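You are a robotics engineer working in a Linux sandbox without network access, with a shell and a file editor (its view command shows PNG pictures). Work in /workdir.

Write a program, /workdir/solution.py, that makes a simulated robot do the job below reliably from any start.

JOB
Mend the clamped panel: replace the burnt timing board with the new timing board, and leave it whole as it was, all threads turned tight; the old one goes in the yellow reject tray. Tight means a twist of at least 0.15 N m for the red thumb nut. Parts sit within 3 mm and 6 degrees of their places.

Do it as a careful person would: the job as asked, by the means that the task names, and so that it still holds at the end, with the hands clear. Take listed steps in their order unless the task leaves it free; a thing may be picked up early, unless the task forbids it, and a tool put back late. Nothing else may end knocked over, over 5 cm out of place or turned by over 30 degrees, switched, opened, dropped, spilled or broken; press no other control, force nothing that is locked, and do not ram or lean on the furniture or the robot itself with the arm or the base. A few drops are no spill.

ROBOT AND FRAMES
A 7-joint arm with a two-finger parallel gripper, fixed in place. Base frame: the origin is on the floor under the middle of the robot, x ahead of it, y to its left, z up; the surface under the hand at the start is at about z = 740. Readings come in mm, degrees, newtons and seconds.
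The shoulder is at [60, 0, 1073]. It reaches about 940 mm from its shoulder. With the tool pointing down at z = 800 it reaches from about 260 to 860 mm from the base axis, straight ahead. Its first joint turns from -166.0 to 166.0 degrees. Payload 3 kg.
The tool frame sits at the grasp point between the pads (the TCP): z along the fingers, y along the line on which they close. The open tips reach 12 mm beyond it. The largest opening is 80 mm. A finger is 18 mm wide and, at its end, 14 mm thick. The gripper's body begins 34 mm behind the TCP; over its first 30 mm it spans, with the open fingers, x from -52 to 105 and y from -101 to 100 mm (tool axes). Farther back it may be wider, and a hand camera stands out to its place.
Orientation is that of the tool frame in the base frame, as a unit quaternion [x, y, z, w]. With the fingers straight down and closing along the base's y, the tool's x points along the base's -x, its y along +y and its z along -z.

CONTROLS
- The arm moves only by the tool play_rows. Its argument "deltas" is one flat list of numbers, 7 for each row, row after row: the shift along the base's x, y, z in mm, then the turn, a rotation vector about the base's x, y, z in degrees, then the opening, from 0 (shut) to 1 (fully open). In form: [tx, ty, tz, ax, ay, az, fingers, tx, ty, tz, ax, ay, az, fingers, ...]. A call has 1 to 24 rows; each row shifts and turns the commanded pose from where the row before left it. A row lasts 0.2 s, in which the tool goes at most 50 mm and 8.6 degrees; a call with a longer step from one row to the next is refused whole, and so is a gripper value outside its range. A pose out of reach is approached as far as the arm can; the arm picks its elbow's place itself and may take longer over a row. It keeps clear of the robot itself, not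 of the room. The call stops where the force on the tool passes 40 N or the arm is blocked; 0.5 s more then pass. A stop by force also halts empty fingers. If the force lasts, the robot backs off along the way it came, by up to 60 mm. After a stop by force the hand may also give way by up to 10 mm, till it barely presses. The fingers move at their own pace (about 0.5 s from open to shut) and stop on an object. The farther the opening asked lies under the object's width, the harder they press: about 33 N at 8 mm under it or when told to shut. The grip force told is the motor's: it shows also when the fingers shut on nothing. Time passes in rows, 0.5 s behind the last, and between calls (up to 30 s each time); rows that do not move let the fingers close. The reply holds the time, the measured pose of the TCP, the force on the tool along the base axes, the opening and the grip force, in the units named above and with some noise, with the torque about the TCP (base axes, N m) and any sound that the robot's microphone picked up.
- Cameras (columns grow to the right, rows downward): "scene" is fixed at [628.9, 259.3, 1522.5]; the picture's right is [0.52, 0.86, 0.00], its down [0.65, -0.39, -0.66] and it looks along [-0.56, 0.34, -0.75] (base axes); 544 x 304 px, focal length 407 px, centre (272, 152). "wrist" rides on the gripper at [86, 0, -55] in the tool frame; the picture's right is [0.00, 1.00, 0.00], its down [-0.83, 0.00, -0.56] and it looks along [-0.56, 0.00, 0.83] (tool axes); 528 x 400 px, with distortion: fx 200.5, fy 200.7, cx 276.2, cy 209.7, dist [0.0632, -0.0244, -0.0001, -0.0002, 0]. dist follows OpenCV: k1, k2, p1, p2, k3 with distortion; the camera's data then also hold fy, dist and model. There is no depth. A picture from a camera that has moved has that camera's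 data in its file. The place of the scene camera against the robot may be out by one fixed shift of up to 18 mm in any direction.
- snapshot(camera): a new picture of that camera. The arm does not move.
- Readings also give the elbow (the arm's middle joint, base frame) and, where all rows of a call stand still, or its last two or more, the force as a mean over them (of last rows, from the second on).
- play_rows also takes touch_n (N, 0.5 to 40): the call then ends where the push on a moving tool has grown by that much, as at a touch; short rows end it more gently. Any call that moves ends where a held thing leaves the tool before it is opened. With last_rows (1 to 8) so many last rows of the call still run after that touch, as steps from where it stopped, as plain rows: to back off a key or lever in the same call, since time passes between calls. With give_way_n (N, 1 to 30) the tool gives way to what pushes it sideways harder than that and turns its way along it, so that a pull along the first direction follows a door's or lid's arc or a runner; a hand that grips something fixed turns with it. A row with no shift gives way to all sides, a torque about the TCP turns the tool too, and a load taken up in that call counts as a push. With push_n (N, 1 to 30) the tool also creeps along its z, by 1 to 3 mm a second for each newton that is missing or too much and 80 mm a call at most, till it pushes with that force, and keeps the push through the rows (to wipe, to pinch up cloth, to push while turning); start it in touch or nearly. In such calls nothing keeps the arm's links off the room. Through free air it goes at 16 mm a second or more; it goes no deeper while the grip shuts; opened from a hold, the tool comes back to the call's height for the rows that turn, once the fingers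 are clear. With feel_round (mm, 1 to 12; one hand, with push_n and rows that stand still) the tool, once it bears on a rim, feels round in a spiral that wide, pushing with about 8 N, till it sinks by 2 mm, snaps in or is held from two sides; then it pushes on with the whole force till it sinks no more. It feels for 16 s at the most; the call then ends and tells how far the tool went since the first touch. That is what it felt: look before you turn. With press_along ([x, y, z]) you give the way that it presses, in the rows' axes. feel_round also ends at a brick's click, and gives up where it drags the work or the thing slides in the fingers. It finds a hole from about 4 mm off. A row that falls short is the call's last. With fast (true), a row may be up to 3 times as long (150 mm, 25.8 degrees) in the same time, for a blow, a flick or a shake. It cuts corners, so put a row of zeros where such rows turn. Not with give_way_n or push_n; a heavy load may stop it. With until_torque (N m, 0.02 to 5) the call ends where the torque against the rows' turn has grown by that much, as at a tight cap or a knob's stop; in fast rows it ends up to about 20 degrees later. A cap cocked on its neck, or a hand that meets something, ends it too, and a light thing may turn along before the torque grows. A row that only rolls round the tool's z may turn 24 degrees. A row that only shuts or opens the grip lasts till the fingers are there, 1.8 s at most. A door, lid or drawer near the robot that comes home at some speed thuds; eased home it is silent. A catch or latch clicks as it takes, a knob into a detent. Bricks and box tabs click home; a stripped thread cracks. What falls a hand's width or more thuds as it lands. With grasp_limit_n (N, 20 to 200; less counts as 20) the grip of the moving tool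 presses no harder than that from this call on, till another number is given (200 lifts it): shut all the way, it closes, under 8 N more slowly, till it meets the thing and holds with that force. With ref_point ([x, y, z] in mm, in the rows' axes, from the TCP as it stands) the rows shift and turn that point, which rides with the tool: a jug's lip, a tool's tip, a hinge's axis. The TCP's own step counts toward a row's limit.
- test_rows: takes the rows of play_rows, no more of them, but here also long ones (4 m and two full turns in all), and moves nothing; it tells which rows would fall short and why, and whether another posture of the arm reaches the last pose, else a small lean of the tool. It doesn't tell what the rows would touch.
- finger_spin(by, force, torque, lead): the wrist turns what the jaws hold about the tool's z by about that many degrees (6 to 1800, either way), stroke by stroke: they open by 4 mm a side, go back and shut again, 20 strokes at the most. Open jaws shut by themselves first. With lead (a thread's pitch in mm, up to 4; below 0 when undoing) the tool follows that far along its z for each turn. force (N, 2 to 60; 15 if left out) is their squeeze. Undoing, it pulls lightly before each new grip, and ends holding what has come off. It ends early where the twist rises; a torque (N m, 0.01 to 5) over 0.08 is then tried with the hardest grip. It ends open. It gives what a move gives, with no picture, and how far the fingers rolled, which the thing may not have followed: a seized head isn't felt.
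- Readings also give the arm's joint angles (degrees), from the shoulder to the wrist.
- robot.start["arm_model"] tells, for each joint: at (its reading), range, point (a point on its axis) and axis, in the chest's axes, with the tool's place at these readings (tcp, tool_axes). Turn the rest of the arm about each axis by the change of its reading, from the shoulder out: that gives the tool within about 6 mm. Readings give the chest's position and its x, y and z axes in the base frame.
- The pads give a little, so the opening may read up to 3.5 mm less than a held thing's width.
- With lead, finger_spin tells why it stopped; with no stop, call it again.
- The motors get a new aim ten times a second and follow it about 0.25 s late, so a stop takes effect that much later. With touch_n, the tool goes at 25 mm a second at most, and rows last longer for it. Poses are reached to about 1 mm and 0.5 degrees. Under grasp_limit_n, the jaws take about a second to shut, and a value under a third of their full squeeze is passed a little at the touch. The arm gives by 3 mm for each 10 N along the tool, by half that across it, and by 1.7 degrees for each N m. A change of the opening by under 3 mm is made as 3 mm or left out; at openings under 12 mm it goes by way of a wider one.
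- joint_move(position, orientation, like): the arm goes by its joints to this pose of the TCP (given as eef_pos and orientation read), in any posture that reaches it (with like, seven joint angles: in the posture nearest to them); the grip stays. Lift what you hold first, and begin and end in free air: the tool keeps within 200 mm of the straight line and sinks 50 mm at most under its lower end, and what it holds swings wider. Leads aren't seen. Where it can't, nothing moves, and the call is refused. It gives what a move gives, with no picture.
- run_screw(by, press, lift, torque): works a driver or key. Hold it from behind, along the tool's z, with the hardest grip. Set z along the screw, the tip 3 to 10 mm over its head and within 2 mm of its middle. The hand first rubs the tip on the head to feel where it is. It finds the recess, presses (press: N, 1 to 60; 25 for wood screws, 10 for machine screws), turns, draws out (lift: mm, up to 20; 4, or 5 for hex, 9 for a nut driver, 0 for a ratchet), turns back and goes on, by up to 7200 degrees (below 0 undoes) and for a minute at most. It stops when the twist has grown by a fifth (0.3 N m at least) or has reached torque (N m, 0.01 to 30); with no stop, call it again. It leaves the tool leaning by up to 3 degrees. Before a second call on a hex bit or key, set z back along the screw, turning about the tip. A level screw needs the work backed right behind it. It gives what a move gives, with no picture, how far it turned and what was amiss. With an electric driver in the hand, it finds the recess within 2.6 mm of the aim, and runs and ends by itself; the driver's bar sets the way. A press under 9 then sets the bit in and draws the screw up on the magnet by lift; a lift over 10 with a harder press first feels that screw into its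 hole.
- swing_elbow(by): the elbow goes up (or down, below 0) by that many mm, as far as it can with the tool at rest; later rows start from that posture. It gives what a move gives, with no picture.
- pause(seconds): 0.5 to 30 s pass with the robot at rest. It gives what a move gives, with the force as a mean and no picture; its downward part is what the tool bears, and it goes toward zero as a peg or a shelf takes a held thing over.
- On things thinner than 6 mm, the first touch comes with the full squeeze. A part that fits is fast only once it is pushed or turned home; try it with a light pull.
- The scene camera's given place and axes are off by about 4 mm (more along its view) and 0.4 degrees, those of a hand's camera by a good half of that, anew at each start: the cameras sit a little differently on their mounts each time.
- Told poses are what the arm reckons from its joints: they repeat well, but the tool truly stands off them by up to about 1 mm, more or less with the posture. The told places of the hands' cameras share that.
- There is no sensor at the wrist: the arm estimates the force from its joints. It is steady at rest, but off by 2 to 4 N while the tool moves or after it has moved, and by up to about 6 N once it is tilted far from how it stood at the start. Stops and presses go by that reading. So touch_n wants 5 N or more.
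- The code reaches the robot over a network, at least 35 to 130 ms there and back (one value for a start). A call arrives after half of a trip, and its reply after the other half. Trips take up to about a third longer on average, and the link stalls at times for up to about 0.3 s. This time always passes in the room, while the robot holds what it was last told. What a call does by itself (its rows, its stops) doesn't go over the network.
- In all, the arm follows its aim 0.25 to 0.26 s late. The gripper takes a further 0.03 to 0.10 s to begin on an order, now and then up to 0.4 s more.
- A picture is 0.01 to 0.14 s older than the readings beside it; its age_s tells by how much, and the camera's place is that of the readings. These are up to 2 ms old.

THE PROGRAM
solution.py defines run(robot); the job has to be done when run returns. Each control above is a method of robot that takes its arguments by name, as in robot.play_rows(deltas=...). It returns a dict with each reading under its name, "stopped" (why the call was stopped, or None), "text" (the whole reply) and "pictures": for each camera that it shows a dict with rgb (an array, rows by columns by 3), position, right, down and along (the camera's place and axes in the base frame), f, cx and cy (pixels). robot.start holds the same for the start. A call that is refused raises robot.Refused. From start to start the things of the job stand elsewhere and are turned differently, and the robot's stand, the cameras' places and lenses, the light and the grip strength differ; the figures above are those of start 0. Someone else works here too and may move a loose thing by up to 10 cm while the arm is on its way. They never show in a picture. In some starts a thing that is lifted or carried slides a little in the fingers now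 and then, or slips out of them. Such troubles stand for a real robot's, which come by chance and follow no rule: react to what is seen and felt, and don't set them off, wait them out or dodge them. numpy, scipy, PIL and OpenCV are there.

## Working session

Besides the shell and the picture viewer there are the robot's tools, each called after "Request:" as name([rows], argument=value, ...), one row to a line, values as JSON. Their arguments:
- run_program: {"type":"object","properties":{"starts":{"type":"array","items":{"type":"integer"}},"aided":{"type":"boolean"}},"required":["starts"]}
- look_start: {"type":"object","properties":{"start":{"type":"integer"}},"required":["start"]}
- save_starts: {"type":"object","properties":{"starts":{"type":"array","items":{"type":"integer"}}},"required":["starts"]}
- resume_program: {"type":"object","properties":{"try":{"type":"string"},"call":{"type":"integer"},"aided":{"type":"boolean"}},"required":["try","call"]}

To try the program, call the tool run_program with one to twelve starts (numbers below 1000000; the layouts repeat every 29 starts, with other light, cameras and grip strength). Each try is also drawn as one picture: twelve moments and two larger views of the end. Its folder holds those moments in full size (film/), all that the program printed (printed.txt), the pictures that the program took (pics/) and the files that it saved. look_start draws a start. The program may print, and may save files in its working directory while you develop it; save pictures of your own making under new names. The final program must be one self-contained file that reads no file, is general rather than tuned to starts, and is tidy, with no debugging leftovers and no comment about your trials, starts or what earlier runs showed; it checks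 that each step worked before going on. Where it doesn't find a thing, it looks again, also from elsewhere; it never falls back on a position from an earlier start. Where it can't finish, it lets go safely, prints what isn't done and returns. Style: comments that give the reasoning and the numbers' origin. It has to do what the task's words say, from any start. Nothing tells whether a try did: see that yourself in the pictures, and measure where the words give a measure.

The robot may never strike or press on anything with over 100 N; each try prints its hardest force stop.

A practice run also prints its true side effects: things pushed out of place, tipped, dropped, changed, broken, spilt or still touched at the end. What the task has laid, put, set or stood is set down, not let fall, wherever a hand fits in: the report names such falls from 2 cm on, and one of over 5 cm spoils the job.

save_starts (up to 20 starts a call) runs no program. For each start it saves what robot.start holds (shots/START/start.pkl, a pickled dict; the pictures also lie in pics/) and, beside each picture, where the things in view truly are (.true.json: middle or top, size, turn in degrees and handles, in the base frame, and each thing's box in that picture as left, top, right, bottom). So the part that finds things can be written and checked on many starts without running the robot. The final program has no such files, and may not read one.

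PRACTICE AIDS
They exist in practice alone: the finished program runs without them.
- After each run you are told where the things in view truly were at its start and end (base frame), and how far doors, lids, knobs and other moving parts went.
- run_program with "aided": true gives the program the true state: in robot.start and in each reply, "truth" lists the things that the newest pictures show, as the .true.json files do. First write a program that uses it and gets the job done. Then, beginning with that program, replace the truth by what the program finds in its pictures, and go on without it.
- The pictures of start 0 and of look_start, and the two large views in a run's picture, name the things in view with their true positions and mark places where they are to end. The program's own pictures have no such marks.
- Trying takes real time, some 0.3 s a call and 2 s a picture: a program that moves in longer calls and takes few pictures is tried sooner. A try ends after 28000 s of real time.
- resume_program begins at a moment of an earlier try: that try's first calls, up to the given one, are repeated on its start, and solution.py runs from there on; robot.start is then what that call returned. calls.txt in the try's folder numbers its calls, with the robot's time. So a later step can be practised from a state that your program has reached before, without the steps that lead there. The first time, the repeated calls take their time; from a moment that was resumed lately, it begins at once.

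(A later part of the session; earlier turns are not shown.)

Request:
run_program(starts=[64,69,70,71,72,73,74,75,76,77], aided=true)

```text
start 64: the program ran to its end; ended at 499 s after 339 calls; force stops 0; side effects: none; picture: runs/035_start64/film.png
truly, at the start (base frame, mm): new timing board middle [330.0, 550.0, 761.0], turned -6.0 degrees; shield cover middle [80.0, 691.0, 789.0], turned 0.0 degrees; amber cable link middle [50.0, 673.0, 780.0], turned 0.0 degrees; amber cable link middle [110.0, 673.0, 780.0], turned 0.0 degrees; red thumb nut middle [33.0, 713.0, 797.0], turned 0.0 degrees; red thumb nut middle [127.0, 713.0, 797.0], turned 0.0 degrees; yellow reject tray top [320.0, 733.0, 744.0], turned -180.0 degrees; clear lens middle [-138.0, 768.0, 755.0], turned -180.0 degrees; clear lens middle [-182.0, 768.0, 755.0], turned -180.0 degrees; clear lens middle [-226.0, 768.0, 755.0], turned -180.0 degrees
truly, at the end (base frame, mm): new timing board middle [303.0, 565.0, 761.0], turned -5.0 degrees; shield cover middle [7.0, 555.0, 755.0], turned 0.0 degrees; amber cable link middle [138.0, 546.0, 744.0], turned 0.0 degrees; amber cable link middle [98.0, 547.0, 744.0], turned 0.0 degrees; red thumb nut middle [-19.0, 487.0, 747.0], turned -9.0 degrees; red thumb nut middle [41.0, 487.0, 747.0], turned -40.0 degrees; burnt timing board middle [321.0, 734.0, 747.0], turned -90.0 degrees; yellow reject tray top [322.0, 733.0, 744.0], turned 180.0 degrees; board rest middle [330.0, 550.0, 749.0], turned -6.0 degrees; yellow reject tray middle [322.0, 733.0, 751.0], turned 0.0 degrees; small brown carton left bottom flap middle [530.0, 543.0, 748.0], turned to 0.0 degrees (shut 90.0, open 0.0); small brown carton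 left wall middle [530.0, 623.0, 748.0], turned to 2.0 degrees (shut 90.0, open 0.0); small brown carton front bottom flap middle [565.0, 539.0, 742.0], turned to 0.0 degrees (shut 90.0, open 0.0); small brown carton middle [565.0, 623.0, 742.0], turned 0.0 degrees; small brown carton left top flap middle [530.0, 703.0, 748.0], turned to 0.0 degrees (shut 90.0, open 0.0); timing board box middle [515.0, 808.0, 754.0], turned 3.0 degrees
truly, parts that move: small brown carton left bottom flap turns from 90 (shut) to 0 (open) degrees: 0 at the start, 0 to 0 on the way, 0 at the end; small brown carton left wall turns from 90 (shut) to 0 (open) degrees: 2 at the start, 2 to 2 on the way, 2 at the end; small brown carton left top flap turns from 90 (shut) to 0 (open) degrees: 0 at the start, 0 to 0 on the way, 0 at the end; small brown carton front bottom flap turns from 90 (shut) to 0 (open) degrees: 0 at the start, 0 to 0 on the way, 0 at the end; small brown carton front top flap turns from 90 (shut) to 0 (open) degrees: 0 at the start, 0 to 0 on the way, 0 at the end
[184] While trying to take off the shield cover: it slipped out of the fingers.
[252] While trying to lay the burnt board in the reject tray: it slipped out of the fingers.
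[289] While trying to fit the new timing board: it slipped out of the fingers.
[300] While trying to fit the new timing board: the new timing board has moved.
[307] While trying to fit the new timing board: the fingers came down on something.
[312] While trying to fit the new timing board: the new timing board has moved.
[317] While trying to fit the new timing board: the new timing board has moved.
[327] While trying to fit the new timing board: the fingers came down on something.
[337] While trying to fit the new timing board: the fingers came down on something.
[339] Stopped: it went wrong seven times. Not done: fit the new timing board; plug in the left cable link; plug in the right cable link; put the shield cover on; tighten the left thumb nut; tighten the right thumb nut.
end

start 69: the program ran to its end; ended at 517 s after 329 calls; force stops 0; side effects: none; picture: runs/035_start69/film.png
truly, at the start (base frame, mm): new timing board middle [364.0, 583.0, 761.0], turned 5.0 degrees; shield cover middle [80.0, 691.0, 789.0], turned 0.0 degrees; red thumb nut middle [33.0, 713.0, 797.0], turned 0.0 degrees; red thumb nut middle [127.0, 713.0, 797.0], turned 0.0 degrees; yellow reject tray top [320.0, 733.0, 744.0], turned 180.0 degrees; clear lens middle [-138.0, 768.0, 755.0], turned 180.0 degrees; clear lens middle [-182.0, 768.0, 755.0], turned 180.0 degrees; clear lens middle [-226.0, 768.0, 755.0], turned 180.0 degrees; clear lens middle [-138.0, 813.0, 755.0], turned 180.0 degrees; clear lens middle [-182.0, 813.0, 755.0], turned 180.0 degrees
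truly, at the end (base frame, mm): new timing board middle [364.0, 583.0, 761.0], turned 5.0 degrees; shield cover middle [6.0, 554.0, 755.0], turned 0.0 degrees; amber cable link middle [138.0, 548.0, 744.0], turned 0.0 degrees; amber cable link middle [99.0, 549.0, 744.0], turned 0.0 degrees; red thumb nut middle [-19.0, 487.0, 747.0], turned -41.0 degrees; red thumb nut middle [40.0, 486.0, 747.0], turned -41.0 degrees; burnt timing board middle [235.0, 714.0, 754.0], turned 84.0 degrees; yellow reject tray top [326.0, 735.0, 744.0], turned -178.0 degrees; yellow reject tray middle [326.0, 735.0, 751.0], turned 2.0 degrees; board rest middle [364.0, 583.0, 749.0], turned 5.0 degrees; small brown carton left top flap middle [530.0, 703.0, 748.0], turned to 0.0 degrees (shut 90.0, open 0.0); small brown carton left wall middle [530.0, 623.0, 748.0], turned to 2.0 degrees (shut 90.0, open 0.0); timing board box middle [515.0, 808.0, 754.0], turned 3.0 degrees; timing board leaflet middle [207.0, 1002.0, 873.0], turned -17.0 degrees; small brown carton left bottom flap middle [530.0, 543.0, 748.0], turned to 0.0 degrees (shut 90.0, open 0.0); small brown carton front bottom flap middle [565.0, 539.0, 742.0], turned to 0.0 degrees (shut 90.0, open 0.0)
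truly, parts that move: small brown carton left bottom flap turns from 90 (shut) to 0 (open) degrees: 0 at the start, 0 to 0 on the way, 0 at the end; small brown carton left wall turns from 90 (shut) to 0 (open) degrees: 2 at the start, 2 to 2 on the way, 2 at the end; small brown carton left top flap turns from 90 (shut) to 0 (open) degrees: 0 at the start, 0 to 0 on the way, 0 at the end; small brown carton front bottom flap turns from 90 (shut) to 0 (open) degrees: 0 at the start, 0 to 0 on the way, 0 at the end; small brown carton front top flap turns from 90 (shut) to 0 (open) degrees: 0 at the start, 0 to 0 on the way, 0 at the end
[182] While trying to take off the shield cover: it slipped out of the fingers.
[249] While trying to lay the burnt board in the reject tray: it slipped out of the fingers.
[264] While trying to lay the burnt board in the reject tray: the fingers came down on something.
[275] While trying to lay the burnt board in the reject tray: the fingers came down on something.
[287] While trying to lay the burnt board in the reject tray: the fingers came down on something.
[299] While trying to lay the burnt board in the reject tray: the fingers came down on something.
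[311] While trying to lay the burnt board in the reject tray: the fingers came down on something.
[327] While trying to lay the burnt board in the reject tray: the fingers came down on something.
[329] Stopped: it went wrong seven times. Not done: lay the burnt board in the reject tray; fit the new timing board; plug in the left cable link; plug in the right cable link; put the shield cover on; tighten the left thumb nut; tighten the right thumb nut.
end

start 70: the program ran to its end; ended at 377 s after 246 calls; force stops 0; side effects: none; picture: runs/035_start70/film.png
truly, at the start (base frame, mm): new timing board middle [250.0, 462.0, 761.0], turned -9.0 degrees; shield cover middle [80.0, 641.0, 789.0], turned 0.0 degrees; amber cable link middle [50.0, 623.0, 780.0], turned 0.0 degrees; amber cable link middle [110.0, 623.0, 780.0], turned 0.0 degrees; red thumb nut middle [33.0, 663.0, 797.0], turned 0.0 degrees; red thumb nut middle [127.0, 663.0, 797.0], turned 0.0 degrees; yellow reject tray top [320.0, 683.0, 744.0], turned -180.0 degrees; board rest middle [250.0, 462.0, 749.0], turned -9.0 degrees; small brown carton left bottom flap middle [530.0, 493.0, 748.0], turned to 0.0 degrees (shut 90.0, open 0.0); small brown carton front bottom flap middle [565.0, 489.0, 742.0], turned to 0.0 degrees (shut 90.0, open 0.0); small brown carton left wall middle [530.0, 573.0, 748.0], turned to 2.0 degrees (shut 90.0, open 0.0); small brown carton middle [565.0, 573.0, 742.0], turned 0.0 degrees
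truly, at the end (base frame, mm): new timing board middle [250.0, 462.0, 761.0], turned -9.0 degrees; shield cover middle [6.0, 505.0, 755.0], turned 0.0 degrees; amber cable link middle [139.0, 499.0, 744.0], turned 0.0 degrees; amber cable link middle [98.0, 497.0, 744.0], turned 0.0 degrees; red thumb nut middle [-21.0, 437.0, 747.0], turned -56.0 degrees; red thumb nut middle [40.0, 437.0, 747.0], turned -41.0 degrees; burnt timing board middle [233.0, 682.0, 764.0], turned 57.0 degrees; yellow reject tray top [320.0, 683.0, 744.0], turned 180.0 degrees; yellow reject tray middle [320.0, 683.0, 751.0], turned 0.0 degrees; timing board leaflet middle [225.0, 893.0, 873.0], turned -2.0 degrees; board rest middle [250.0, 462.0, 749.0], turned -9.0 degrees; clear lens middle [-138.0, 718.0, 755.0], turned -180.0 degrees; timing board box middle [515.0, 758.0, 754.0], turned 3.0 degrees; small brown carton left top flap middle [530.0, 653.0, 748.0], turned to 0.0 degrees (shut 90.0, open 0.0); corner guide middle [-138.0, 853.0, 760.0], turned 0.0 degrees; small brown carton left wall middle [530.0, 573.0, 748.0], turned to 2.0 degrees (shut 90.0, open 0.0)
truly, parts that move: small brown carton left bottom flap turns from 90 (shut) to 0 (open) degrees: 0 at the start, 0 to 0 on the way, 0 at the end; small brown carton front bottom flap turns from 90 (shut) to 0 (open) degrees: 0 at the start, 0 to 0 on the way, 0 at the end; small brown carton left wall turns from 90 (shut) to 0 (open) degrees: 2 at the start, 2 to 2 on the way, 2 at the end; small brown carton left top flap turns from 90 (shut) to 0 (open) degrees: 0 at the start, 0 to 0 on the way, 0 at the end; small brown carton front top flap turns from 90 (shut) to 0 (open) degrees: 0 at the start, 0 to 0 on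 the way, 0 at the end
[233] While trying to lay the burnt board in the reject tray: it slipped out of the fingers.
[246] Stopped: the burnt timing board wasn't found. Not done: lay the burnt board in the reject tray; fit the new timing board; plug in the left cable link; plug in the right cable link; put the shield cover on; tighten the left thumb nut; tighten the right thumb nut.
end

start 71: the program ran to its end; ended at 741 s after 505 calls; force stops 0; side effects: none; picture: runs/035_start71/film.png
truly, at the start (base frame, mm): new timing board middle [214.0, 527.0, 761.0], turned 27.0 degrees; shield cover middle [30.0, 691.0, 789.0], turned 0.0 degrees; amber cable link middle [0.0, 673.0, 780.0], turned 0.0 degrees; red thumb nut middle [-17.0, 713.0, 797.0], turned 0.0 degrees; red thumb nut middle [77.0, 713.0, 797.0], turned 0.0 degrees; yellow reject tray top [270.0, 733.0, 744.0], turned 180.0 degrees
truly, at the end (base frame, mm): new timing board middle [31.0, 704.0, 775.0], turned 0.0 degrees; shield cover middle [-44.0, 555.0, 755.0], turned 0.0 degrees; amber cable link middle [89.0, 548.0, 744.0], turned 0.0 degrees; amber cable link middle [48.0, 550.0, 744.0], turned 0.0 degrees; red thumb nut middle [-69.0, 487.0, 747.0], turned -45.0 degrees; red thumb nut middle [-10.0, 487.0, 747.0], turned -45.0 degrees; burnt timing board middle [270.0, 733.0, 747.0], turned 89.0 degrees; yellow reject tray top [270.0, 733.0, 744.0], turned 180.0 degrees; board rest middle [214.0, 527.0, 749.0], turned 27.0 degrees; yellow reject tray middle [270.0, 733.0, 751.0], turned 0.0 degrees; clear lens middle [-188.0, 768.0, 755.0], turned 180.0 degrees; clear lens middle [-188.0, 813.0, 755.0], turned 180.0 degrees; clear lens middle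 [-232.0, 768.0, 755.0], turned 180.0 degrees; small brown carton left wall middle [480.0, 623.0, 748.0], turned to 2.0 degrees (shut 90.0, open 0.0); push rivet middle [-188.0, 858.0, 751.0], turned 180.0 degrees; clear lens middle [-232.0, 813.0, 755.0], turned 180.0 degrees
truly, parts that move: small brown carton left top flap turns from 90 (shut) to 0 (open) degrees: 0 at the start, 0 to 0 on the way, 0 at the end; small brown carton left bottom flap turns from 90 (shut) to 0 (open) degrees: 0 at the start, 0 to 0 on the way, 0 at the end; small brown carton left wall turns from 90 (shut) to 0 (open) degrees: 2 at the start, 2 to 2 on the way, 2 at the end; small brown carton front bottom flap turns from 90 (shut) to 0 (open) degrees: 0 at the start, 0 to 0 on the way, 0 at the end; small brown carton front top flap turns from 90 (shut) to 0 (open) degrees: 0 at the start, 0 to 0 on the way, 0 at the end
[188] While trying to take off the shield cover: it slipped out of the fingers.
[254] While trying to lay the burnt board in the reject tray: it slipped out of the fingers.
[292] While trying to fit the new timing board: it slipped out of the fingers.
[340] While trying to plug in the left cable link: the fingers came down on something.
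[366] While trying to plug in the left cable link: the fingers came down on something.
[393] While trying to plug in the left cable link: the fingers came down on something.
[422] While trying to plug in the left cable link: the fingers came down on something.
[449] While trying to plug in the left cable link: the fingers came down on something.
[475] While trying to plug in the left cable link: the fingers came down on something.
[502] While trying to plug in the left cable link: the fingers came down on something.
[504] Stopped: it went wrong seven times. Not done: plug in the left cable link; plug in the right cable link; put the shield cover on; tighten the left thumb nut; tighten the right thumb nut.
end

start 72: the program ran to its end; ended at 461 s after 308 calls; force stops 2, the hardest at 40 N; side effects: none; picture: runs/035_start72/film.png
truly, at the start (base frame, mm): new timing board middle [452.0, 547.0, 761.0], turned -12.0 degrees; shield cover middle [180.0, 641.0, 789.0], turned 0.0 degrees; amber cable link middle [150.0, 623.0, 780.0], turned 0.0 degrees; amber cable link middle [210.0, 623.0, 780.0], turned 0.0 degrees; red thumb nut middle [133.0, 663.0, 797.0], turned 0.0 degrees; red thumb nut middle [227.0, 663.0, 797.0], turned 0.0 degrees; yellow reject tray top [420.0, 683.0, 744.0], turned -180.0 degrees; clear lens middle [-126.0, 718.0, 755.0], turned -180.0 degrees; clear lens middle [-82.0, 718.0, 755.0], turned -180.0 degrees; clear lens middle [-38.0, 718.0, 755.0], turned -180.0 degrees; clear lens middle [-126.0, 763.0, 755.0], turned -180.0 degrees
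truly, at the end (base frame, mm): new timing board middle [452.0, 547.0, 761.0], turned -12.0 degrees; shield cover middle [106.0, 504.0, 755.0], turned 0.0 degrees; amber cable link middle [237.0, 496.0, 744.0], turned 0.0 degrees; amber cable link middle [198.0, 497.0, 744.0], turned 0.0 degrees; red thumb nut middle [79.0, 437.0, 747.0], turned -33.0 degrees; red thumb nut middle [140.0, 436.0, 747.0], turned -39.0 degrees; burnt timing board middle [270.0, 648.0, 776.0], turned 14.0 degrees; yellow reject tray top [420.0, 683.0, 744.0], turned -180.0 degrees; yellow reject tray middle [420.0, 683.0, 751.0], turned 0.0 degrees; board rest middle [452.0, 547.0, 749.0], turned -12.0 degrees; timing board leaflet middle [263.0, 909.0, 873.0], turned 5.0 degrees; clear lens middle [-38.0, 718.0, 755.0], turned -180.0 degrees; clear lens middle [-38.0, 763.0, 755.0], turned -180.0 degrees; push rivet middle [-38.0, 808.0, 751.0], turned -180.0 degrees; clear lens middle [-82.0, 718.0, 755.0], turned -180.0 degrees; clear lens middle [-82.0, 763.0, 755.0], turned -180.0 degrees
truly, parts that move: small brown carton left bottom flap turns from 90 (shut) to 0 (open) degrees: 0 at the start, 0 to 0 on the way, 0 at the end; small brown carton left wall turns from 90 (shut) to 0 (open) degrees: 2 at the start, 2 to 2 on the way, 2 at the end; small brown carton left top flap turns from 90 (shut) to 0 (open) degrees: 0 at the start, 0 to 0 on the way, 0 at the end; small brown carton front bottom flap turns from 90 (shut) to 0 (open) degrees: 0 at the start, 0 to 0 on the way, 0 at the end; small brown carton front top flap turns from 90 (shut) to 0 (open) degrees: 0 at the start, 0 to 0 on the way, 0 at the end
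[236] While trying to lay the burnt board in the reject tray: it slipped out of the fingers.
[251] While trying to lay the burnt board in the reject tray: the fingers came down on something.
[262] While trying to lay the burnt board in the reject tray: the fingers came down on something.
[273] While trying to lay the burnt board in the reject tray: the fingers came down on something.
[284] While trying to lay the burnt board in the reject tray: the fingers came down on something.
[295] While trying to lay the burnt board in the reject tray: the fingers came down on something.
[306] While trying to lay the burnt board in the reject tray: the fingers came down on something.
[308] Stopped: it went wrong seven times. Not done: lay the burnt board in the reject tray; fit the new timing board; plug in the left cable link; plug in the right cable link; put the shield cover on; tighten the left thumb nut; tighten the right thumb nut.
end

start 73: the program ran to its end; ended at 1012 s after 674 calls; force stops 0; side effects: none; picture: runs/035_start73/film.png
truly, at the start (base frame, mm): new timing board middle [357.0, 476.0, 761.0], turned 19.0 degrees; shield cover middle [180.0, 641.0, 789.0], turned 0.0 degrees; red thumb nut middle [133.0, 663.0, 797.0], turned 0.0 degrees; red thumb nut middle [227.0, 663.0, 797.0], turned 0.0 degrees; yellow reject tray top [420.0, 683.0, 744.0], turned -180.0 degrees; board rest middle [357.0, 476.0, 749.0], turned 19.0 degrees; yellow reject tray middle [420.0, 683.0, 751.0], turned 0.0 degrees; small brown carton left bottom flap middle [630.0, 493.0, 748.0], turned to 0.0 degrees (shut 90.0, open 0.0)
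truly, at the end (base frame, mm): new timing board middle [180.0, 654.0, 775.0], turned 0.0 degrees; shield cover middle [107.0, 505.0, 755.0], turned 0.0 degrees; amber cable link middle [150.0, 623.0, 781.0], turned 1.0 degrees; amber cable link middle [201.0, 459.0, 744.0], turned 0.0 degrees; red thumb nut middle [81.0, 436.0, 747.0], turned -67.0 degrees; red thumb nut middle [142.0, 437.0, 747.0], turned -35.0 degrees; burnt timing board middle [424.0, 685.0, 747.0], turned 90.0 degrees; yellow reject tray top [424.0, 683.0, 744.0], turned -179.0 degrees; clear lens middle [-38.0, 718.0, 755.0], turned -180.0 degrees; clear lens middle [-38.0, 763.0, 755.0], turned -180.0 degrees; clear lens middle [-82.0, 718.0, 755.0], turned -180.0 degrees; board rest middle [357.0, 476.0, 749.0], turned 19.0 degrees; push rivet middle [-38.0, 808.0, 751.0], turned -180.0 degrees; clear lens middle [-82.0, 763.0, 755.0], turned -180.0 degrees; yellow reject tray middle [424.0, 683.0, 751.0], turned 1.0 degrees; clear lens middle [-126.0, 718.0, 755.0], turned -180.0 degrees
truly, parts that move: small brown carton left bottom flap turns from 90 (shut) to 0 (open) degrees: 0 at the start, 0 to 0 on the way, 0 at the end; small brown carton left wall turns from 90 (shut) to 0 (open) degrees: 2 at the start, 2 to 2 on the way, 2 at the end; small brown carton left top flap turns from 90 (shut) to 0 (open) degrees: 0 at the start, 0 to 0 on the way, 0 at the end; small brown carton front bottom flap turns from 90 (shut) to 0 (open) degrees: 0 at the start, 0 to 0 on the way, 0 at the end; small brown carton front top flap turns from 90 (shut) to 0 (open) degrees: 0 at the start, 0 to 0 on the way, 0 at the end
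[186] While trying to take off the shield cover: it slipped out of the fingers.
[249] While trying to lay the burnt board in the reject tray: it slipped out of the fingers.
[269] While trying to lay the burnt board in the reject tray: the fingers came down on something.
[281] While trying to lay the burnt board in the reject tray: the fingers came down on something.
[293] While trying to lay the burnt board in the reject tray: the fingers came down on something.
[305] While trying to lay the burnt board in the reject tray: the fingers came down on something.
[319] While trying to lay the burnt board in the reject tray: the fingers came down on something.
[356] While trying to fit the new timing board: it slipped out of the fingers.
[414] While trying to plug in the left cable link: the fingers came down on something.
[439] While trying to plug in the left cable link: the fingers came down on something.
[467] While trying to plug in the left cable link: the fingers came down on something.
[493] While trying to plug in the left cable link: the fingers came down on something.
[518] While trying to plug in the left cable link: the fingers came down on something.
[598] While trying to plug in the left cable link: the left cable link doesn't go in.
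[670] While trying to plug in the left cable link: the left cable link doesn't go in.
[674] Stopped: it went wrong seven times. Not done: plug in the left cable link; plug in the right cable link; put the shield cover on; tighten the left thumb nut; tighten the right thumb nut.
end

start 74: the program ran to its end; ended at 485 s after 319 calls; force stops 0; side effects: none; picture: runs/035_start74/film.png
truly, at the start (base frame, mm): new timing board middle [160.0, 538.0, 761.0], turned -10.0 degrees; shield cover middle [30.0, 691.0, 789.0], turned 0.0 degrees; red thumb nut middle [-17.0, 713.0, 797.0], turned 0.0 degrees; red thumb nut middle [77.0, 713.0, 797.0], turned 0.0 degrees; yellow reject tray top [270.0, 733.0, 744.0], turned 180.0 degrees
truly, at the end (base frame, mm): new timing board middle [160.0, 538.0, 761.0], turned -10.0 degrees; shield cover middle [-43.0, 555.0, 755.0], turned 0.0 degrees; amber cable link middle [261.0, 547.0, 744.0], turned 0.0 degrees; amber cable link middle [49.0, 547.0, 744.0], turned 0.0 degrees; red thumb nut middle [-69.0, 487.0, 747.0], turned -47.0 degrees; red thumb nut middle [-9.0, 487.0, 747.0], turned -44.0 degrees; burnt timing board middle [205.0, 737.0, 764.0], turned 65.0 degrees; yellow reject tray top [270.0, 733.0, 744.0], turned 180.0 degrees; yellow reject tray middle [270.0, 733.0, 751.0], turned 0.0 degrees; board rest middle [160.0, 538.0, 749.0], turned -10.0 degrees; timing board leaflet middle [150.0, 973.0, 873.0], turned -6.0 degrees; small brown carton left top flap middle [480.0, 703.0, 748.0], turned to 0.0 degrees (shut 90.0, open 0.0); timing board box middle [465.0, 808.0, 754.0], turned 3.0 degrees; small brown carton left wall middle [480.0, 623.0, 748.0], turned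 to 2.0 degrees (shut 90.0, open 0.0); small brown carton left bottom flap middle [480.0, 543.0, 748.0], turned to 0.0 degrees (shut 90.0, open 0.0); small brown carton front bottom flap middle [515.0, 539.0, 742.0], turned to 0.0 degrees (shut 90.0, open 0.0)
truly, parts that move: small brown carton left bottom flap turns from 90 (shut) to 0 (open) degrees: 0 at the start, 0 to 0 on the way, 0 at the end; small brown carton left wall turns from 90 (shut) to 0 (open) degrees: 2 at the start, 2 to 2 on the way, 2 at the end; small brown carton left top flap turns from 90 (shut) to 0 (open) degrees: 0 at the start, 0 to 0 on the way, 0 at the end; small brown carton front bottom flap turns from 90 (shut) to 0 (open) degrees: 0 at the start, 0 to 0 on the way, 0 at the end; small brown carton front top flap turns from 90 (shut) to 0 (open) degrees: 0 at the start, 0 to 0 on the way, 0 at the end; small brown carton back bottom flap turns from 90 (shut) to 0 (open) degrees: 0 at the start, 0 to 0 on the way, 0 at the end
[192] While trying to take off the shield cover: it slipped out of the fingers.
[258] While trying to lay the burnt board in the reject tray: it slipped out of the fingers.
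[271] While trying to lay the burnt board in the reject tray: the burnt timing board has moved.
[278] While trying to lay the burnt board in the reject tray: the burnt timing board has moved.
[285] While trying to lay the burnt board in the reject tray: the burnt timing board has moved.
[292] While trying to lay the burnt board in the reject tray: the burnt timing board has moved.
[303] While trying to lay the burnt board in the reject tray: the fingers came down on something.
[316] While trying to lay the burnt board in the reject tray: the fingers came down on something.
[318] Stopped: it went wrong seven times. Not done: lay the burnt board in the reject tray; fit the new timing board; plug in the left cable link; plug in the right cable link; put the shield cover on; tighten the left thumb nut; tighten the right thumb nut.
end

start 75: the program ran to its end; ended at 528 s after 344 calls; force stops 0; side effects: none; picture: runs/035_start75/film.png
truly, at the start (base frame, mm): new timing board middle [247.0, 530.0, 761.0], turned 24.0 degrees; shield cover middle [30.0, 641.0, 789.0], turned 0.0 degrees; red thumb nut middle [-17.0, 663.0, 797.0], turned 0.0 degrees; red thumb nut middle [77.0, 663.0, 797.0], turned 0.0 degrees; yellow reject tray top [270.0, 683.0, 744.0], turned -180.0 degrees; board rest middle [247.0, 530.0, 749.0], turned 24.0 degrees
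truly, at the end (base frame, mm): new timing board middle [174.0, 555.0, 758.0], turned 20.0 degrees; shield cover middle [-45.0, 505.0, 755.0], turned 0.0 degrees; amber cable link middle [88.0, 498.0, 744.0], turned 0.0 degrees; amber cable link middle [49.0, 509.0, 744.0], turned 1.0 degrees; red thumb nut middle [-69.0, 437.0, 747.0], turned -43.0 degrees; red thumb nut middle [-10.0, 437.0, 747.0], turned -40.0 degrees; burnt timing board middle [269.0, 683.0, 747.0], turned 89.0 degrees; yellow reject tray top [270.0, 683.0, 744.0], turned -180.0 degrees; board rest middle [247.0, 530.0, 749.0], turned 24.0 degrees; yellow reject tray middle [270.0, 683.0, 751.0], turned 0.0 degrees; small brown carton left top flap middle [480.0, 653.0, 748.0], turned to 0.0 degrees (shut 90.0, open 0.0); timing board leaflet middle [117.0, 914.0, 873.0], turned 5.0 degrees; timing board box middle [465.0, 758.0, 754.0], turned 3.0 degrees; clear lens middle [-188.0, 718.0, 755.0], turned -180.0 degrees; clear lens middle [-188.0, 763.0, 755.0], turned -180.0 degrees
truly, parts that move: small brown carton left top flap turns from 90 (shut) to 0 (open) degrees: 0 at the start, 0 to 0 on the way, 0 at the end; small brown carton left bottom flap turns from 90 (shut) to 0 (open) degrees: 0 at the start, 0 to 0 on the way, 0 at the end; small brown carton left wall turns from 90 (shut) to 0 (open) degrees: 2 at the start, 2 to 2 on the way, 2 at the end; small brown carton front bottom flap turns from 90 (shut) to 0 (open) degrees: 0 at the start, 0 to 0 on the way, 0 at the end; small brown carton front top flap turns from 90 (shut) to 0 (open) degrees: 0 at the start, 0 to 0 on the way, 0 at the end
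[184] While trying to take off the shield cover: it slipped out of the fingers.
[217] While trying to take off the right cable link: it slipped out of the fingers.
[249] While trying to lay the burnt board in the reject tray: it slipped out of the fingers.
[284] While trying to fit the new timing board: it slipped out of the fingers.
[297] While trying to fit the new timing board: the fingers came down on something.
[306] While trying to fit the new timing board: the fingers came down on something.
[315] While trying to fit the new timing board: the fingers came down on something.
[324] While trying to fit the new timing board: the fingers came down on something.
[333] While trying to fit the new timing board: the fingers came down on something.
[342] While trying to fit the new timing board: the fingers came down on something.
[344] Stopped: it went wrong seven times. Not done: fit the new timing board; plug in the left cable link; plug in the right cable link; put the shield cover on; tighten the left thumb nut; tighten the right thumb nut.
end

start 76: the program ran to its end; ended at 838 s after 554 calls; force stops 0; side effects: none; picture: runs/035_start76/film.png
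truly, at the start (base frame, mm): new timing board middle [626.0, 285.0, 761.0], turned -56.0 degrees; shield cover middle [510.0, 538.0, 789.0], turned -45.0 degrees; red thumb nut middle [492.0, 587.0, 797.0], turned -45.0 degrees; red thumb nut middle [559.0, 520.0, 797.0], turned -45.0 degrees; yellow reject tray top [709.0, 398.0, 744.0], turned 135.0 degrees; board rest middle [626.0, 285.0, 749.0], turned -56.0 degrees
truly, at the end (base frame, mm): shield cover middle [510.0, 538.0, 789.0], turned -45.0 degrees; red thumb nut middle [492.0, 587.0, 797.0], turned 1.0 degrees; red thumb nut middle [559.0, 520.0, 797.0], turned 0.0 degrees; burnt timing board middle [708.0, 398.0, 747.0], turned 45.0 degrees; yellow reject tray top [709.0, 398.0, 744.0], turned 135.0 degrees; yellow reject tray middle [709.0, 398.0, 751.0], turned -45.0 degrees; timing board leaflet middle [800.0, 627.0, 873.0], turned -51.0 degrees; board rest middle [626.0, 285.0, 749.0], turned -56.0 degrees; clear lens middle [410.0, 747.0, 755.0], turned 135.0 degrees; clear lens middle [442.0, 779.0, 755.0], turned 135.0 degrees; push rivet middle [474.0, 810.0, 751.0], turned 135.0 degrees; clear lens middle [379.0, 778.0, 755.0], turned 135.0 degrees; corner guide middle [506.0, 842.0, 760.0], turned -45.0 degrees; clear lens middle [411.0, 810.0, 755.0], turned 135.0 degrees; push rivet middle [443.0, 841.0, 751.0], turned 135.0 degrees; pink parts mat middle [443.0, 841.0, 745.0], turned -45.0 degrees
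truly, parts that move: small brown carton left wall turns from 90 (shut) to 0 (open) degrees: 2 at the start, 2 to 2 on the way, 2 at the end; small brown carton left top flap turns from 90 (shut) to 0 (open) degrees: 0 at the start, 0 to 0 on the way, 0 at the end; small brown carton front top flap turns from 90 (shut) to 0 (open) degrees: 0 at the start, 0 to 0 on the way, 0 at the end; small brown carton left bottom flap turns from 90 (shut) to 0 (open) degrees: 0 at the start, 0 to 0 on the way, 0 at the end; small brown carton front bottom flap turns from 90 (shut) to 0 (open) degrees: 0 at the start, 0 to 0 on the way, 0 at the end; small brown carton back top flap turns from 90 (shut) to 0 (open) degrees: 0 at the start, 0 to 0 on the way, 0 at the end
[181] While trying to take off the shield cover: it slipped out of the fingers.
[254] While trying to lay the burnt board in the reject tray: it slipped out of the fingers.
[294] While trying to fit the new timing board: it slipped out of the fingers.
[389] While trying to put the shield cover on: it slipped out of the fingers.
end

start 77: the program ran to its end; ended at 1016 s after 642 calls; force stops 0; side effects: none; picture: runs/035_start77/film.png
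truly, at the start (base frame, mm): new timing board middle [426.0, 457.0, 761.0], turned -6.0 degrees; shield cover middle [180.0, 591.0, 789.0], turned 0.0 degrees; red thumb nut middle [133.0, 613.0, 797.0], turned 0.0 degrees; red thumb nut middle [227.0, 613.0, 797.0], turned 0.0 degrees; yellow reject tray top [420.0, 633.0, 744.0], turned 180.0 degrees
truly, at the end (base frame, mm): shield cover middle [180.0, 591.0, 789.0], turned 0.0 degrees; red thumb nut middle [133.0, 613.0, 797.0], turned 58.0 degrees; red thumb nut middle [227.0, 613.0, 797.0], turned 46.0 degrees; burnt timing board middle [421.0, 633.0, 747.0], turned 90.0 degrees; yellow reject tray top [420.0, 633.0, 744.0], turned 180.0 degrees; yellow reject tray middle [420.0, 633.0, 751.0], turned 0.0 degrees; timing board leaflet middle [265.0, 898.0, 873.0], turned 7.0 degrees; board rest middle [426.0, 457.0, 749.0], turned -6.0 degrees; clear lens middle [-38.0, 668.0, 755.0], turned 180.0 degrees; clear lens middle [-38.0, 713.0, 755.0], turned 180.0 degrees; push rivet middle [-38.0, 758.0, 751.0], turned 180.0 degrees; clear lens middle [-82.0, 668.0, 755.0], turned 180.0 degrees; corner guide middle [-38.0, 803.0, 760.0], turned 0.0 degrees; clear lens middle [-82.0, 713.0, 755.0], turned 180.0 degrees; push rivet middle [-82.0, 758.0, 751.0], turned 180.0 degrees; pink parts mat middle [-82.0, 758.0, 745.0], turned 0.0 degrees
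truly, parts that move: small brown carton left wall turns from 90 (shut) to 0 (open) degrees: 2 at the start, 2 to 2 on the way, 2 at the end; small brown carton left top flap turns from 90 (shut) to 0 (open) degrees: 0 at the start, 0 to 0 on the way, 0 at the end; small brown carton left bottom flap turns from 90 (shut) to 0 (open) degrees: 0 at the start, 0 to 0 on the way, 0 at the end; small brown carton front bottom flap turns from 90 (shut) to 0 (open) degrees: 0 at the start, 0 to 0 on the way, 0 at the end; small brown carton front top flap turns from 90 (shut) to 0 (open) degrees: 0 at the start, 0 to 0 on the way, 0 at the end
[199] While trying to take off the shield cover: it slipped out of the fingers.
[264] While trying to lay the burnt board in the reject tray: it slipped out of the fingers.
[305] While trying to fit the new timing board: it slipped out of the fingers.
[324] While trying to fit the new timing board: it slipped out of the fingers.
[406] While trying to put the shield cover on: the shield cover has slid in the fingers.
end
```

```bash
cd /workdir && wc -l src/* dev/* 2>/dev/null; cat src/a_core.py
```

```text
      301 src/a_core.py
      140 src/b_parts.py
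      189 src/c_arm.py
      479 src/d_cell.py
      341 src/e_job.py
       19 dev/bare.py
       73 dev/base.py
  1044690 dev/bench.pkl
       48 dev/bench.py
       15 dev/crop.py
       18 dev/e1.py
       11 dev/e10.py
       12 dev/e2.py
       18 dev/e3.py
       22 dev/e4.py
       16 dev/e5.py
       14 dev/e6.py
       24 dev/e7.py
       14 dev/e8.py
       25 dev/e9.py
       17 dev/exp_head.py
       43 dev/geo.py
        3 dev/lg
       35 dev/lib.py
      137 dev/log.py
       18 dev/low.py
       49 dev/m1.py
       12 dev/m2.py
       46 dev/m3.py
        8 dev/mk.sh
       13 dev/mont.py
       21 dev/park.py
       27 dev/picks.py
        7 dev/show.py
        3 dev/sum
       19 dev/t1.py
       15 dev/t2.py
       10 dev/t3.py
       16 dev/t4.py
  1046968 total
import copy
import itertools
from dataclasses import dataclass, field
from functools import partial

import cv2
import numpy as np
from scipy.ndimage import map_coordinates
from scipy.spatial.transform import Rotation

# ---------------------------------------------------------------- poses

def pose(x=0.0, y=0.0, z=0.0, yaw=0.0):
    """A level frame as a 4 x 4 matrix."""
    frame = np.eye(4)
    frame[:3, :3] = Rotation.from_euler("z", yaw, degrees=True).as_matrix()
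    frame[:3, 3] = x, y, z
    return frame


DOWN = np.diag([1.0, -1.0, -1.0, 1.0])  # turns a level frame into a tool that points down


def moved(frame, step):
    """The frame shifted by step[:3] and turned about its origin by step[3:] (base axes)."""
    new = frame.copy()
    new[:3, :3] = Rotation.from_rotvec(step[3:], degrees=True).as_matrix() @ frame[:3, :3]
    new[:3, 3] += step[:3]
    return new


def lifted(frame, height):
    return moved(frame, [0, 0, height, 0, 0, 0])


def between(start, end):
    """The step that moved() needs to get from one frame to the other."""
    turn = Rotation.from_matrix(end[:3, :3] @ start[:3, :3].T).as_rotvec(degrees=True)
    return np.r_[end[:3, 3] - start[:3, 3], turn]


def place(frame, points):
    return np.asarray(points, float) @ frame[:3, :3].T + frame[:3, 3]


def inverse(frame):
    return np.linalg.inv(frame)


def yaw_of(frame):
    return np.degrees(np.arctan2(frame[1, 0], frame[0, 0]))


def tilt_of(frame):
    return np.degrees(np.arccos(np.clip(abs(frame[2, 2]), 0, 1)))


def wrap(angle, period=360.0):
    return (angle + period / 2) % period - period / 2


def grid(half_x, half_y, cell):
    """Points of the xy plane round the origin, with rows along y and columns along x."""
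    x, y = np.meshgrid(*(np.arange(-half, half + cell / 2, cell) for half in (half_x, half_y)))
    return np.stack([x, y, 0 * x], -1)


# ---------------------------------------------------------------- pictures

# Weights of red, green and blue that make a part stand out from what lies round it.
TINTS = {
    "orange": (1, 0, -1), "not orange": (-1, 0, 1), "red": (1, -1, 0), "blue": (-1, 0, 1),
    "green": (-1, 1, 0), "cream": (1, 0, 0), "dark": (-0.4, -0.4, -0.2), "grey": (0.4, 0.4, 0.2),
}


def camera_of(picture):
    frame = np.eye(4)
    frame[:3] = np.column_stack([picture[key] for key in ("right", "down", "along", "position")])
    return frame


class View:
    """One picture with its camera's told frame. `mount` is that frame's error in its own axes."""

    def __init__(self, picture, told, mount=np.zeros(6), tool=None, opening=0.0):
        self.rgb = np.asarray(picture["rgb"], np.float32)
        self.told = told
        self.camera = self.told @ moved(np.eye(4), mount)
        self.focal = np.array([picture["f"], picture.get("fy", picture["f"])], float)
        self.centre = np.array([picture["cx"], picture["cy"]], float)
        self.dist = np.array(picture.get("dist", np.zeros(5)), float)
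        self.tool = tool
        self.tints = {}
        self.clear = np.ones(self.rgb.shape[:2], np.uint8)
        if tool is not None:
            self._mask_hand(opening)

    def _mask_hand(self, opening):
        """Blanks the gripper's body and the fingers, which slant outward from the pads."""
        self.clear[int(0.94 * len(self.clear)):] = 0
        for side in (1, -1):
            for piece in (((10.5, 2, 13), (-8, 2, 14)), ((-2, 8, 16), (-34, 16, 29))):
                self.blank(place(self.tool, [(x, side * (opening / 2 + y), z) for z, *ys in piece
                                             for y in ys for x in (-9.5, 9.5)]))

    def blank(self, points):
        """Takes what lies behind a body with these corners out of the picture."""
        pixels = self.project(points).clip(-2000, 2000).round().astype(np.int32)
        cv2.fillConvexPoly(self.clear, cv2.convexHull(pixels), 0)

    def project(self, points, camera=None):
        local = place(inverse(self.camera if camera is None else camera), points)
        xy = local[..., :2] / np.maximum(local[..., 2:], 1e-6)
        x, y = xy[..., 0], xy[..., 1]
        # The lens formula folds back beyond the picture's corners (r * r = 3), so it is held there.
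        r2 = np.minimum(x * x + y * y, 3.0)
        k1, k2, p1, p2, k3 = self.dist
        xy = xy * (1 + r2 * (k1 + r2 * (k2 + r2 * k3)) + 2 * (p1 * y + p2 * x).clip(-0.1, 0.1))[..., None]
        return (xy + r2[..., None] * [p2, p1]) * self.focal + self.centre

    def on_level(self, pixels, z):
        """Where the sight lines of these pixels meet the height z (those that do)."""
        lens = np.array([[self.focal[0], 0, self.centre[0]], [0, self.focal[1], self.centre[1]], [0, 0, 1]])
        if not len(pixels):
            return np.zeros((0, 3))
        flat = cv2.undistortPoints(np.array(pixels, float)[:, None], lens, self.dist)[:, 0]
        rays = np.column_stack([flat, np.ones(len(flat))]) @ self.camera[:3, :3].T
        rays = rays[rays[:, 2] < -0.05]
        return self.camera[:3, 3] + rays * (z - self.camera[2, 3]) / rays[:, 2:]

    def shows(self, pixels):
        """Which of these pixels lie in the picture and aren't hidden by the hand."""
        height, width = self.clear.shape
        u, v = np.moveaxis(np.round(pixels).clip(-1, 10000).astype(int), -1, 0)
        inside = (u >= 0) & (u < width) & (v >= 0) & (v < height)
        return inside & (self.clear[v.clip(0, height - 1), u.clip(0, width - 1)] > 0)

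    def tint(self, name):
        if name not in self.tints:
            self.tints[name] = cv2.GaussianBlur(self.rgb @ np.float32(TINTS[name]), (0, 0), 0.7)
        return self.tints[name]

    def from_above(self, frame, half_x, half_y, cell):
        """The frame's xy plane as a map (rows along y, columns along x), and where it is seen."""
        pixels = self.project(place(frame, grid(half_x, half_y, cell))).clip(-9, 9999)
        rgb = cv2.remap(self.rgb, pixels.astype(np.float32), None, cv2.INTER_LINEAR)
        return rgb, self.shows(pixels)


# ---------------------------------------------------------------- outlines and their fit

EDGE_NOISE = 0.7  # pixels; more than one edge point's scatter, since neighbours err alike
GOOD_FIT = 0.5    # share of an outline that has to be met; shade and other parts hide some of it


class Outline:
    """Points along an edge of a part, across which a tint falls outward.

    `wall` is the depth of a wall of the same colour under the edge: where that wall faces
    the camera, the visible border is its foot. None leaves those points out.
    """

    def __init__(self, points, normals, tint, wall=0.0, weight=1.0):
        self.points, self.normals = np.array(points, float), np.array(normals, float)
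        self.tint, self.wall, self.weight = tint, wall, weight


def ring(x, y, z, radius, tint, count=16, **options):
    angles = np.arange(count) * 2 * np.pi / count
    normals = np.column_stack([np.cos(angles), np.sin(angles), 0 * angles])
    return Outline(np.array([x, y, z]) + radius * normals, normals, tint, **options)


def box(x, y, z, length, width, tint, counts=(8, 8), sides=("+x", "-x", "+y", "-y"), **options):
    points, normals = [], []
    for side in sides:
        axis, sign = "xy".index(side[1]), float(side[0] + "1")
        size = np.array([length, width, 0.0])
        normal, along = sign * np.eye(3)[axis], np.eye(3)[1 - axis]
        for share in (np.arange(counts[1 - axis]) + 1) / (counts[1 - axis] + 1) - 0.5:
            points.append(np.array([x, y, z]) + size * (normal / 2 + share * along))
            normals.append(normal)
    return Outline(points, normals, tint, **options)


def find_edges(view, outlines, frame, reach):
    """Looks for each outline point's edge within `reach` pixels across it.

    Gives the points (part axes), the picture's directions across the edge, the edge's place
    along these, its weight, and the number of points that should have been seen.
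    """
    found, expected = [], 0
    offsets = np.arange(-np.ceil(reach) - 1, np.ceil(reach) + 1.1, 0.5)
    eye = place(inverse(frame), view.camera[:3, 3])
    for outline in outlines:
        points, normals = outline.points.copy(), outline.normals
        facing = np.sum((eye - points) * normals, 1) > 0
        if outline.wall:
            points[facing, 2] -= outline.wall
        pixels = view.project(place(frame, points))
        along = view.project(place(frame, points + 0.2 * np.cross(normals, [0, 0, 1]))) - pixels
        along /= np.linalg.norm(along, axis=1, keepdims=True) + 1e-9
        across = along[:, ::-1] * [1, -1]
        outward = view.project(place(frame, points + 0.2 * normals)) - pixels
        across *= np.sign(np.sum(across * outward, 1))[:, None]
        seen = view.shows(pixels) & view.shows(pixels + 2 * across) & view.shows(pixels - 2 * across)
        if outline.wall is None:
            seen &= ~facing
        line = pixels[:, None] + offsets[:, None] * across[:, None]
        profile = np.mean([map_coordinates(view.tint(outline.tint), (line + s * along[:, None]).T[::-1],
                                           order=1, mode="nearest").T for s in (-0.7, 0.7)], 0)
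        fall = profile[:, :-2] - profile[:, 2:]
        if outline.tint == "grey":  # bare metal is lighter or darker than its ground, by the light
            fall = abs(fall)
        # Of two like edges the nearer one counts.
        best = np.argmax((fall * (1 - 0.5 * (offsets[1:-1] / offsets[-1]) ** 2))[:, 1:-1], 1) + 1
        before, peak, after = (fall[np.arange(len(best)), best + i] for i in (-1, 0, 1))
        shift = offsets[best + 1] + 0.25 * (after - before) / np.maximum(2 * peak - before - after, 1e-6)
        good = seen & (peak > 3.5) & (peak >= np.maximum(before, after))  # 3.5 levels is over the grain
        weight = outline.weight * np.clip(peak / 10, 0, 1)
        rows = np.column_stack([points, across, np.sum(pixels * across, 1) + shift, weight])
        found.append(rows[good])
        expected += seen.sum()
    found = np.vstack(found)
    return found[:, :3], found[:, 3:5], found[:, 5], found[:, 6], expected


def fit(views, outlines, frame, slack, reaches=(7, 4, 2.5), mount_slack=None):
    """Moves a frame till its outlines lie on the pictures' edges.

    `slack` tells how far the frame may be off (three shifts in mm, three turns in degrees).
    With `mount_slack` the camera's mount is fitted too. Gives the frame, the share of the
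    outline that was met within a pixel, and the mount.
    """
    slack = np.r_[slack, mount_slack] if mount_slack is not None else np.array(slack, float)
    change, share = np.zeros(len(slack)), 0.0

    def misses(change):
        trial = moved(frame, change[:6])
        cameras = [v.told @ moved(np.eye(4), change[6:]) if len(change) > 6 else None for v in views]
        return np.concatenate([np.sum(view.project(place(trial, points), camera) * across, 1) - edge
                               for view, camera, (points, across, edge, _, _)
                               in zip(views, cameras, edges)])

    for reach in reaches:
        edges = [find_edges(view, outlines, moved(frame, change[:6]), reach) for view in views]
        weights = np.concatenate([edge[3] for edge in edges])
        if len(weights) < 12:
            return frame, 0.0, change[6:]
        for _ in range(5):  # Gauss-Newton; edges far off the rest count for little
            miss = misses(change)
            slopes = np.column_stack([(misses(change + 0.01 * unit) - miss) / 0.01
                                      for unit in np.eye(len(change))])
            weighted = slopes.T * weights / (1 + (miss / (reach / 4)) ** 2) / EDGE_NOISE ** 2
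            change = change - np.linalg.solve(weighted @ slopes + np.diag(slack ** -2),
                                              weighted @ miss + change * slack ** -2)
        if len(change) > 6:
            for view in views:
                view.camera = view.told @ moved(np.eye(4), change[6:])
        share = np.sum(abs(misses(change)) < 1.0) / sum(edge[4] for edge in edges)
    return moved(frame, change[:6]), share, change[6:]


# Hue range (degrees) and least saturation of each colour, wide enough for shade and colour cast.
COLOURS = {"red": (-18, 13, 0.42), "orange": (15, 43, 0.55), "yellow": (35, 66, 0.62),
           "green": (125, 180, 0.35), "blue": (203, 240, 0.62)}


def coloured(rgb, colour):
    """Where a picture has that colour. Black is what is under half as bright as its surroundings."""
    hue, saturation, value = cv2.split(cv2.cvtColor(cv2.GaussianBlur(rgb, (0, 0), 0.7), cv2.COLOR_RGB2HSV))
    if colour == "black":
        return value < 0.5 * cv2.morphologyEx(value, cv2.MORPH_CLOSE, np.ones((45, 45), np.uint8))
    low, high, least = COLOURS[colour]
    return ((hue - low) % 360 < high - low) & (saturation > least) & (value > 18)


def patches(view, frame, colour, length, width, radius, count):
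    """Where a frame's plane shows a rectangle of that colour and size best: frames along its length."""
    cell = 1.0 if length < 60 else 2.0
    rgb, seen = view.from_above(frame, radius, radius, cell)
    # What is hidden speaks a little against a patch, both inside it and round it.
    inside = np.where(seen, coloured(rgb, colour), 0.3).astype(np.float32)
    outside = np.where(seen, inside, 0.15).astype(np.float32)
    half = int((np.hypot(length, width) / 2 + 9) / cell)
    y, x = np.mgrid[-half:half + 1, -half:half + 1] * cell
    scores, angles = [], np.arange(0, 180, 6 if length > 60 else 12)
    for angle in np.radians(angles):
        beyond = np.maximum(abs(x * np.cos(angle) + y * np.sin(angle)) - length / 2,
                            abs(y * np.cos(angle) - x * np.sin(angle)) - width / 2)
        core, rim = np.float32(beyond < 0), np.float32((beyond > 0) & (beyond < 6))
        scores.append(cv2.filter2D(inside, -1, core / core.sum(), borderType=cv2.BORDER_CONSTANT)
                      - cv2.filter2D(outside, -1, rim / rim.sum(), borderType=cv2.BORDER_REPLICATE))
    best, which = np.max(scores, 0), np.argmax(scores, 0)
    found = []
    while len(found) < count and best.max() > 0.28:
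        row, column = np.unravel_index(np.argmax(best), best.shape)
        found.append(frame @ pose(column * cell - radius, row * cell - radius, 0, angles[which[row, column]]))
        cv2.circle(best, (int(column), int(row)), int(0.8 * width / cell), 0, -1)
    return found
```

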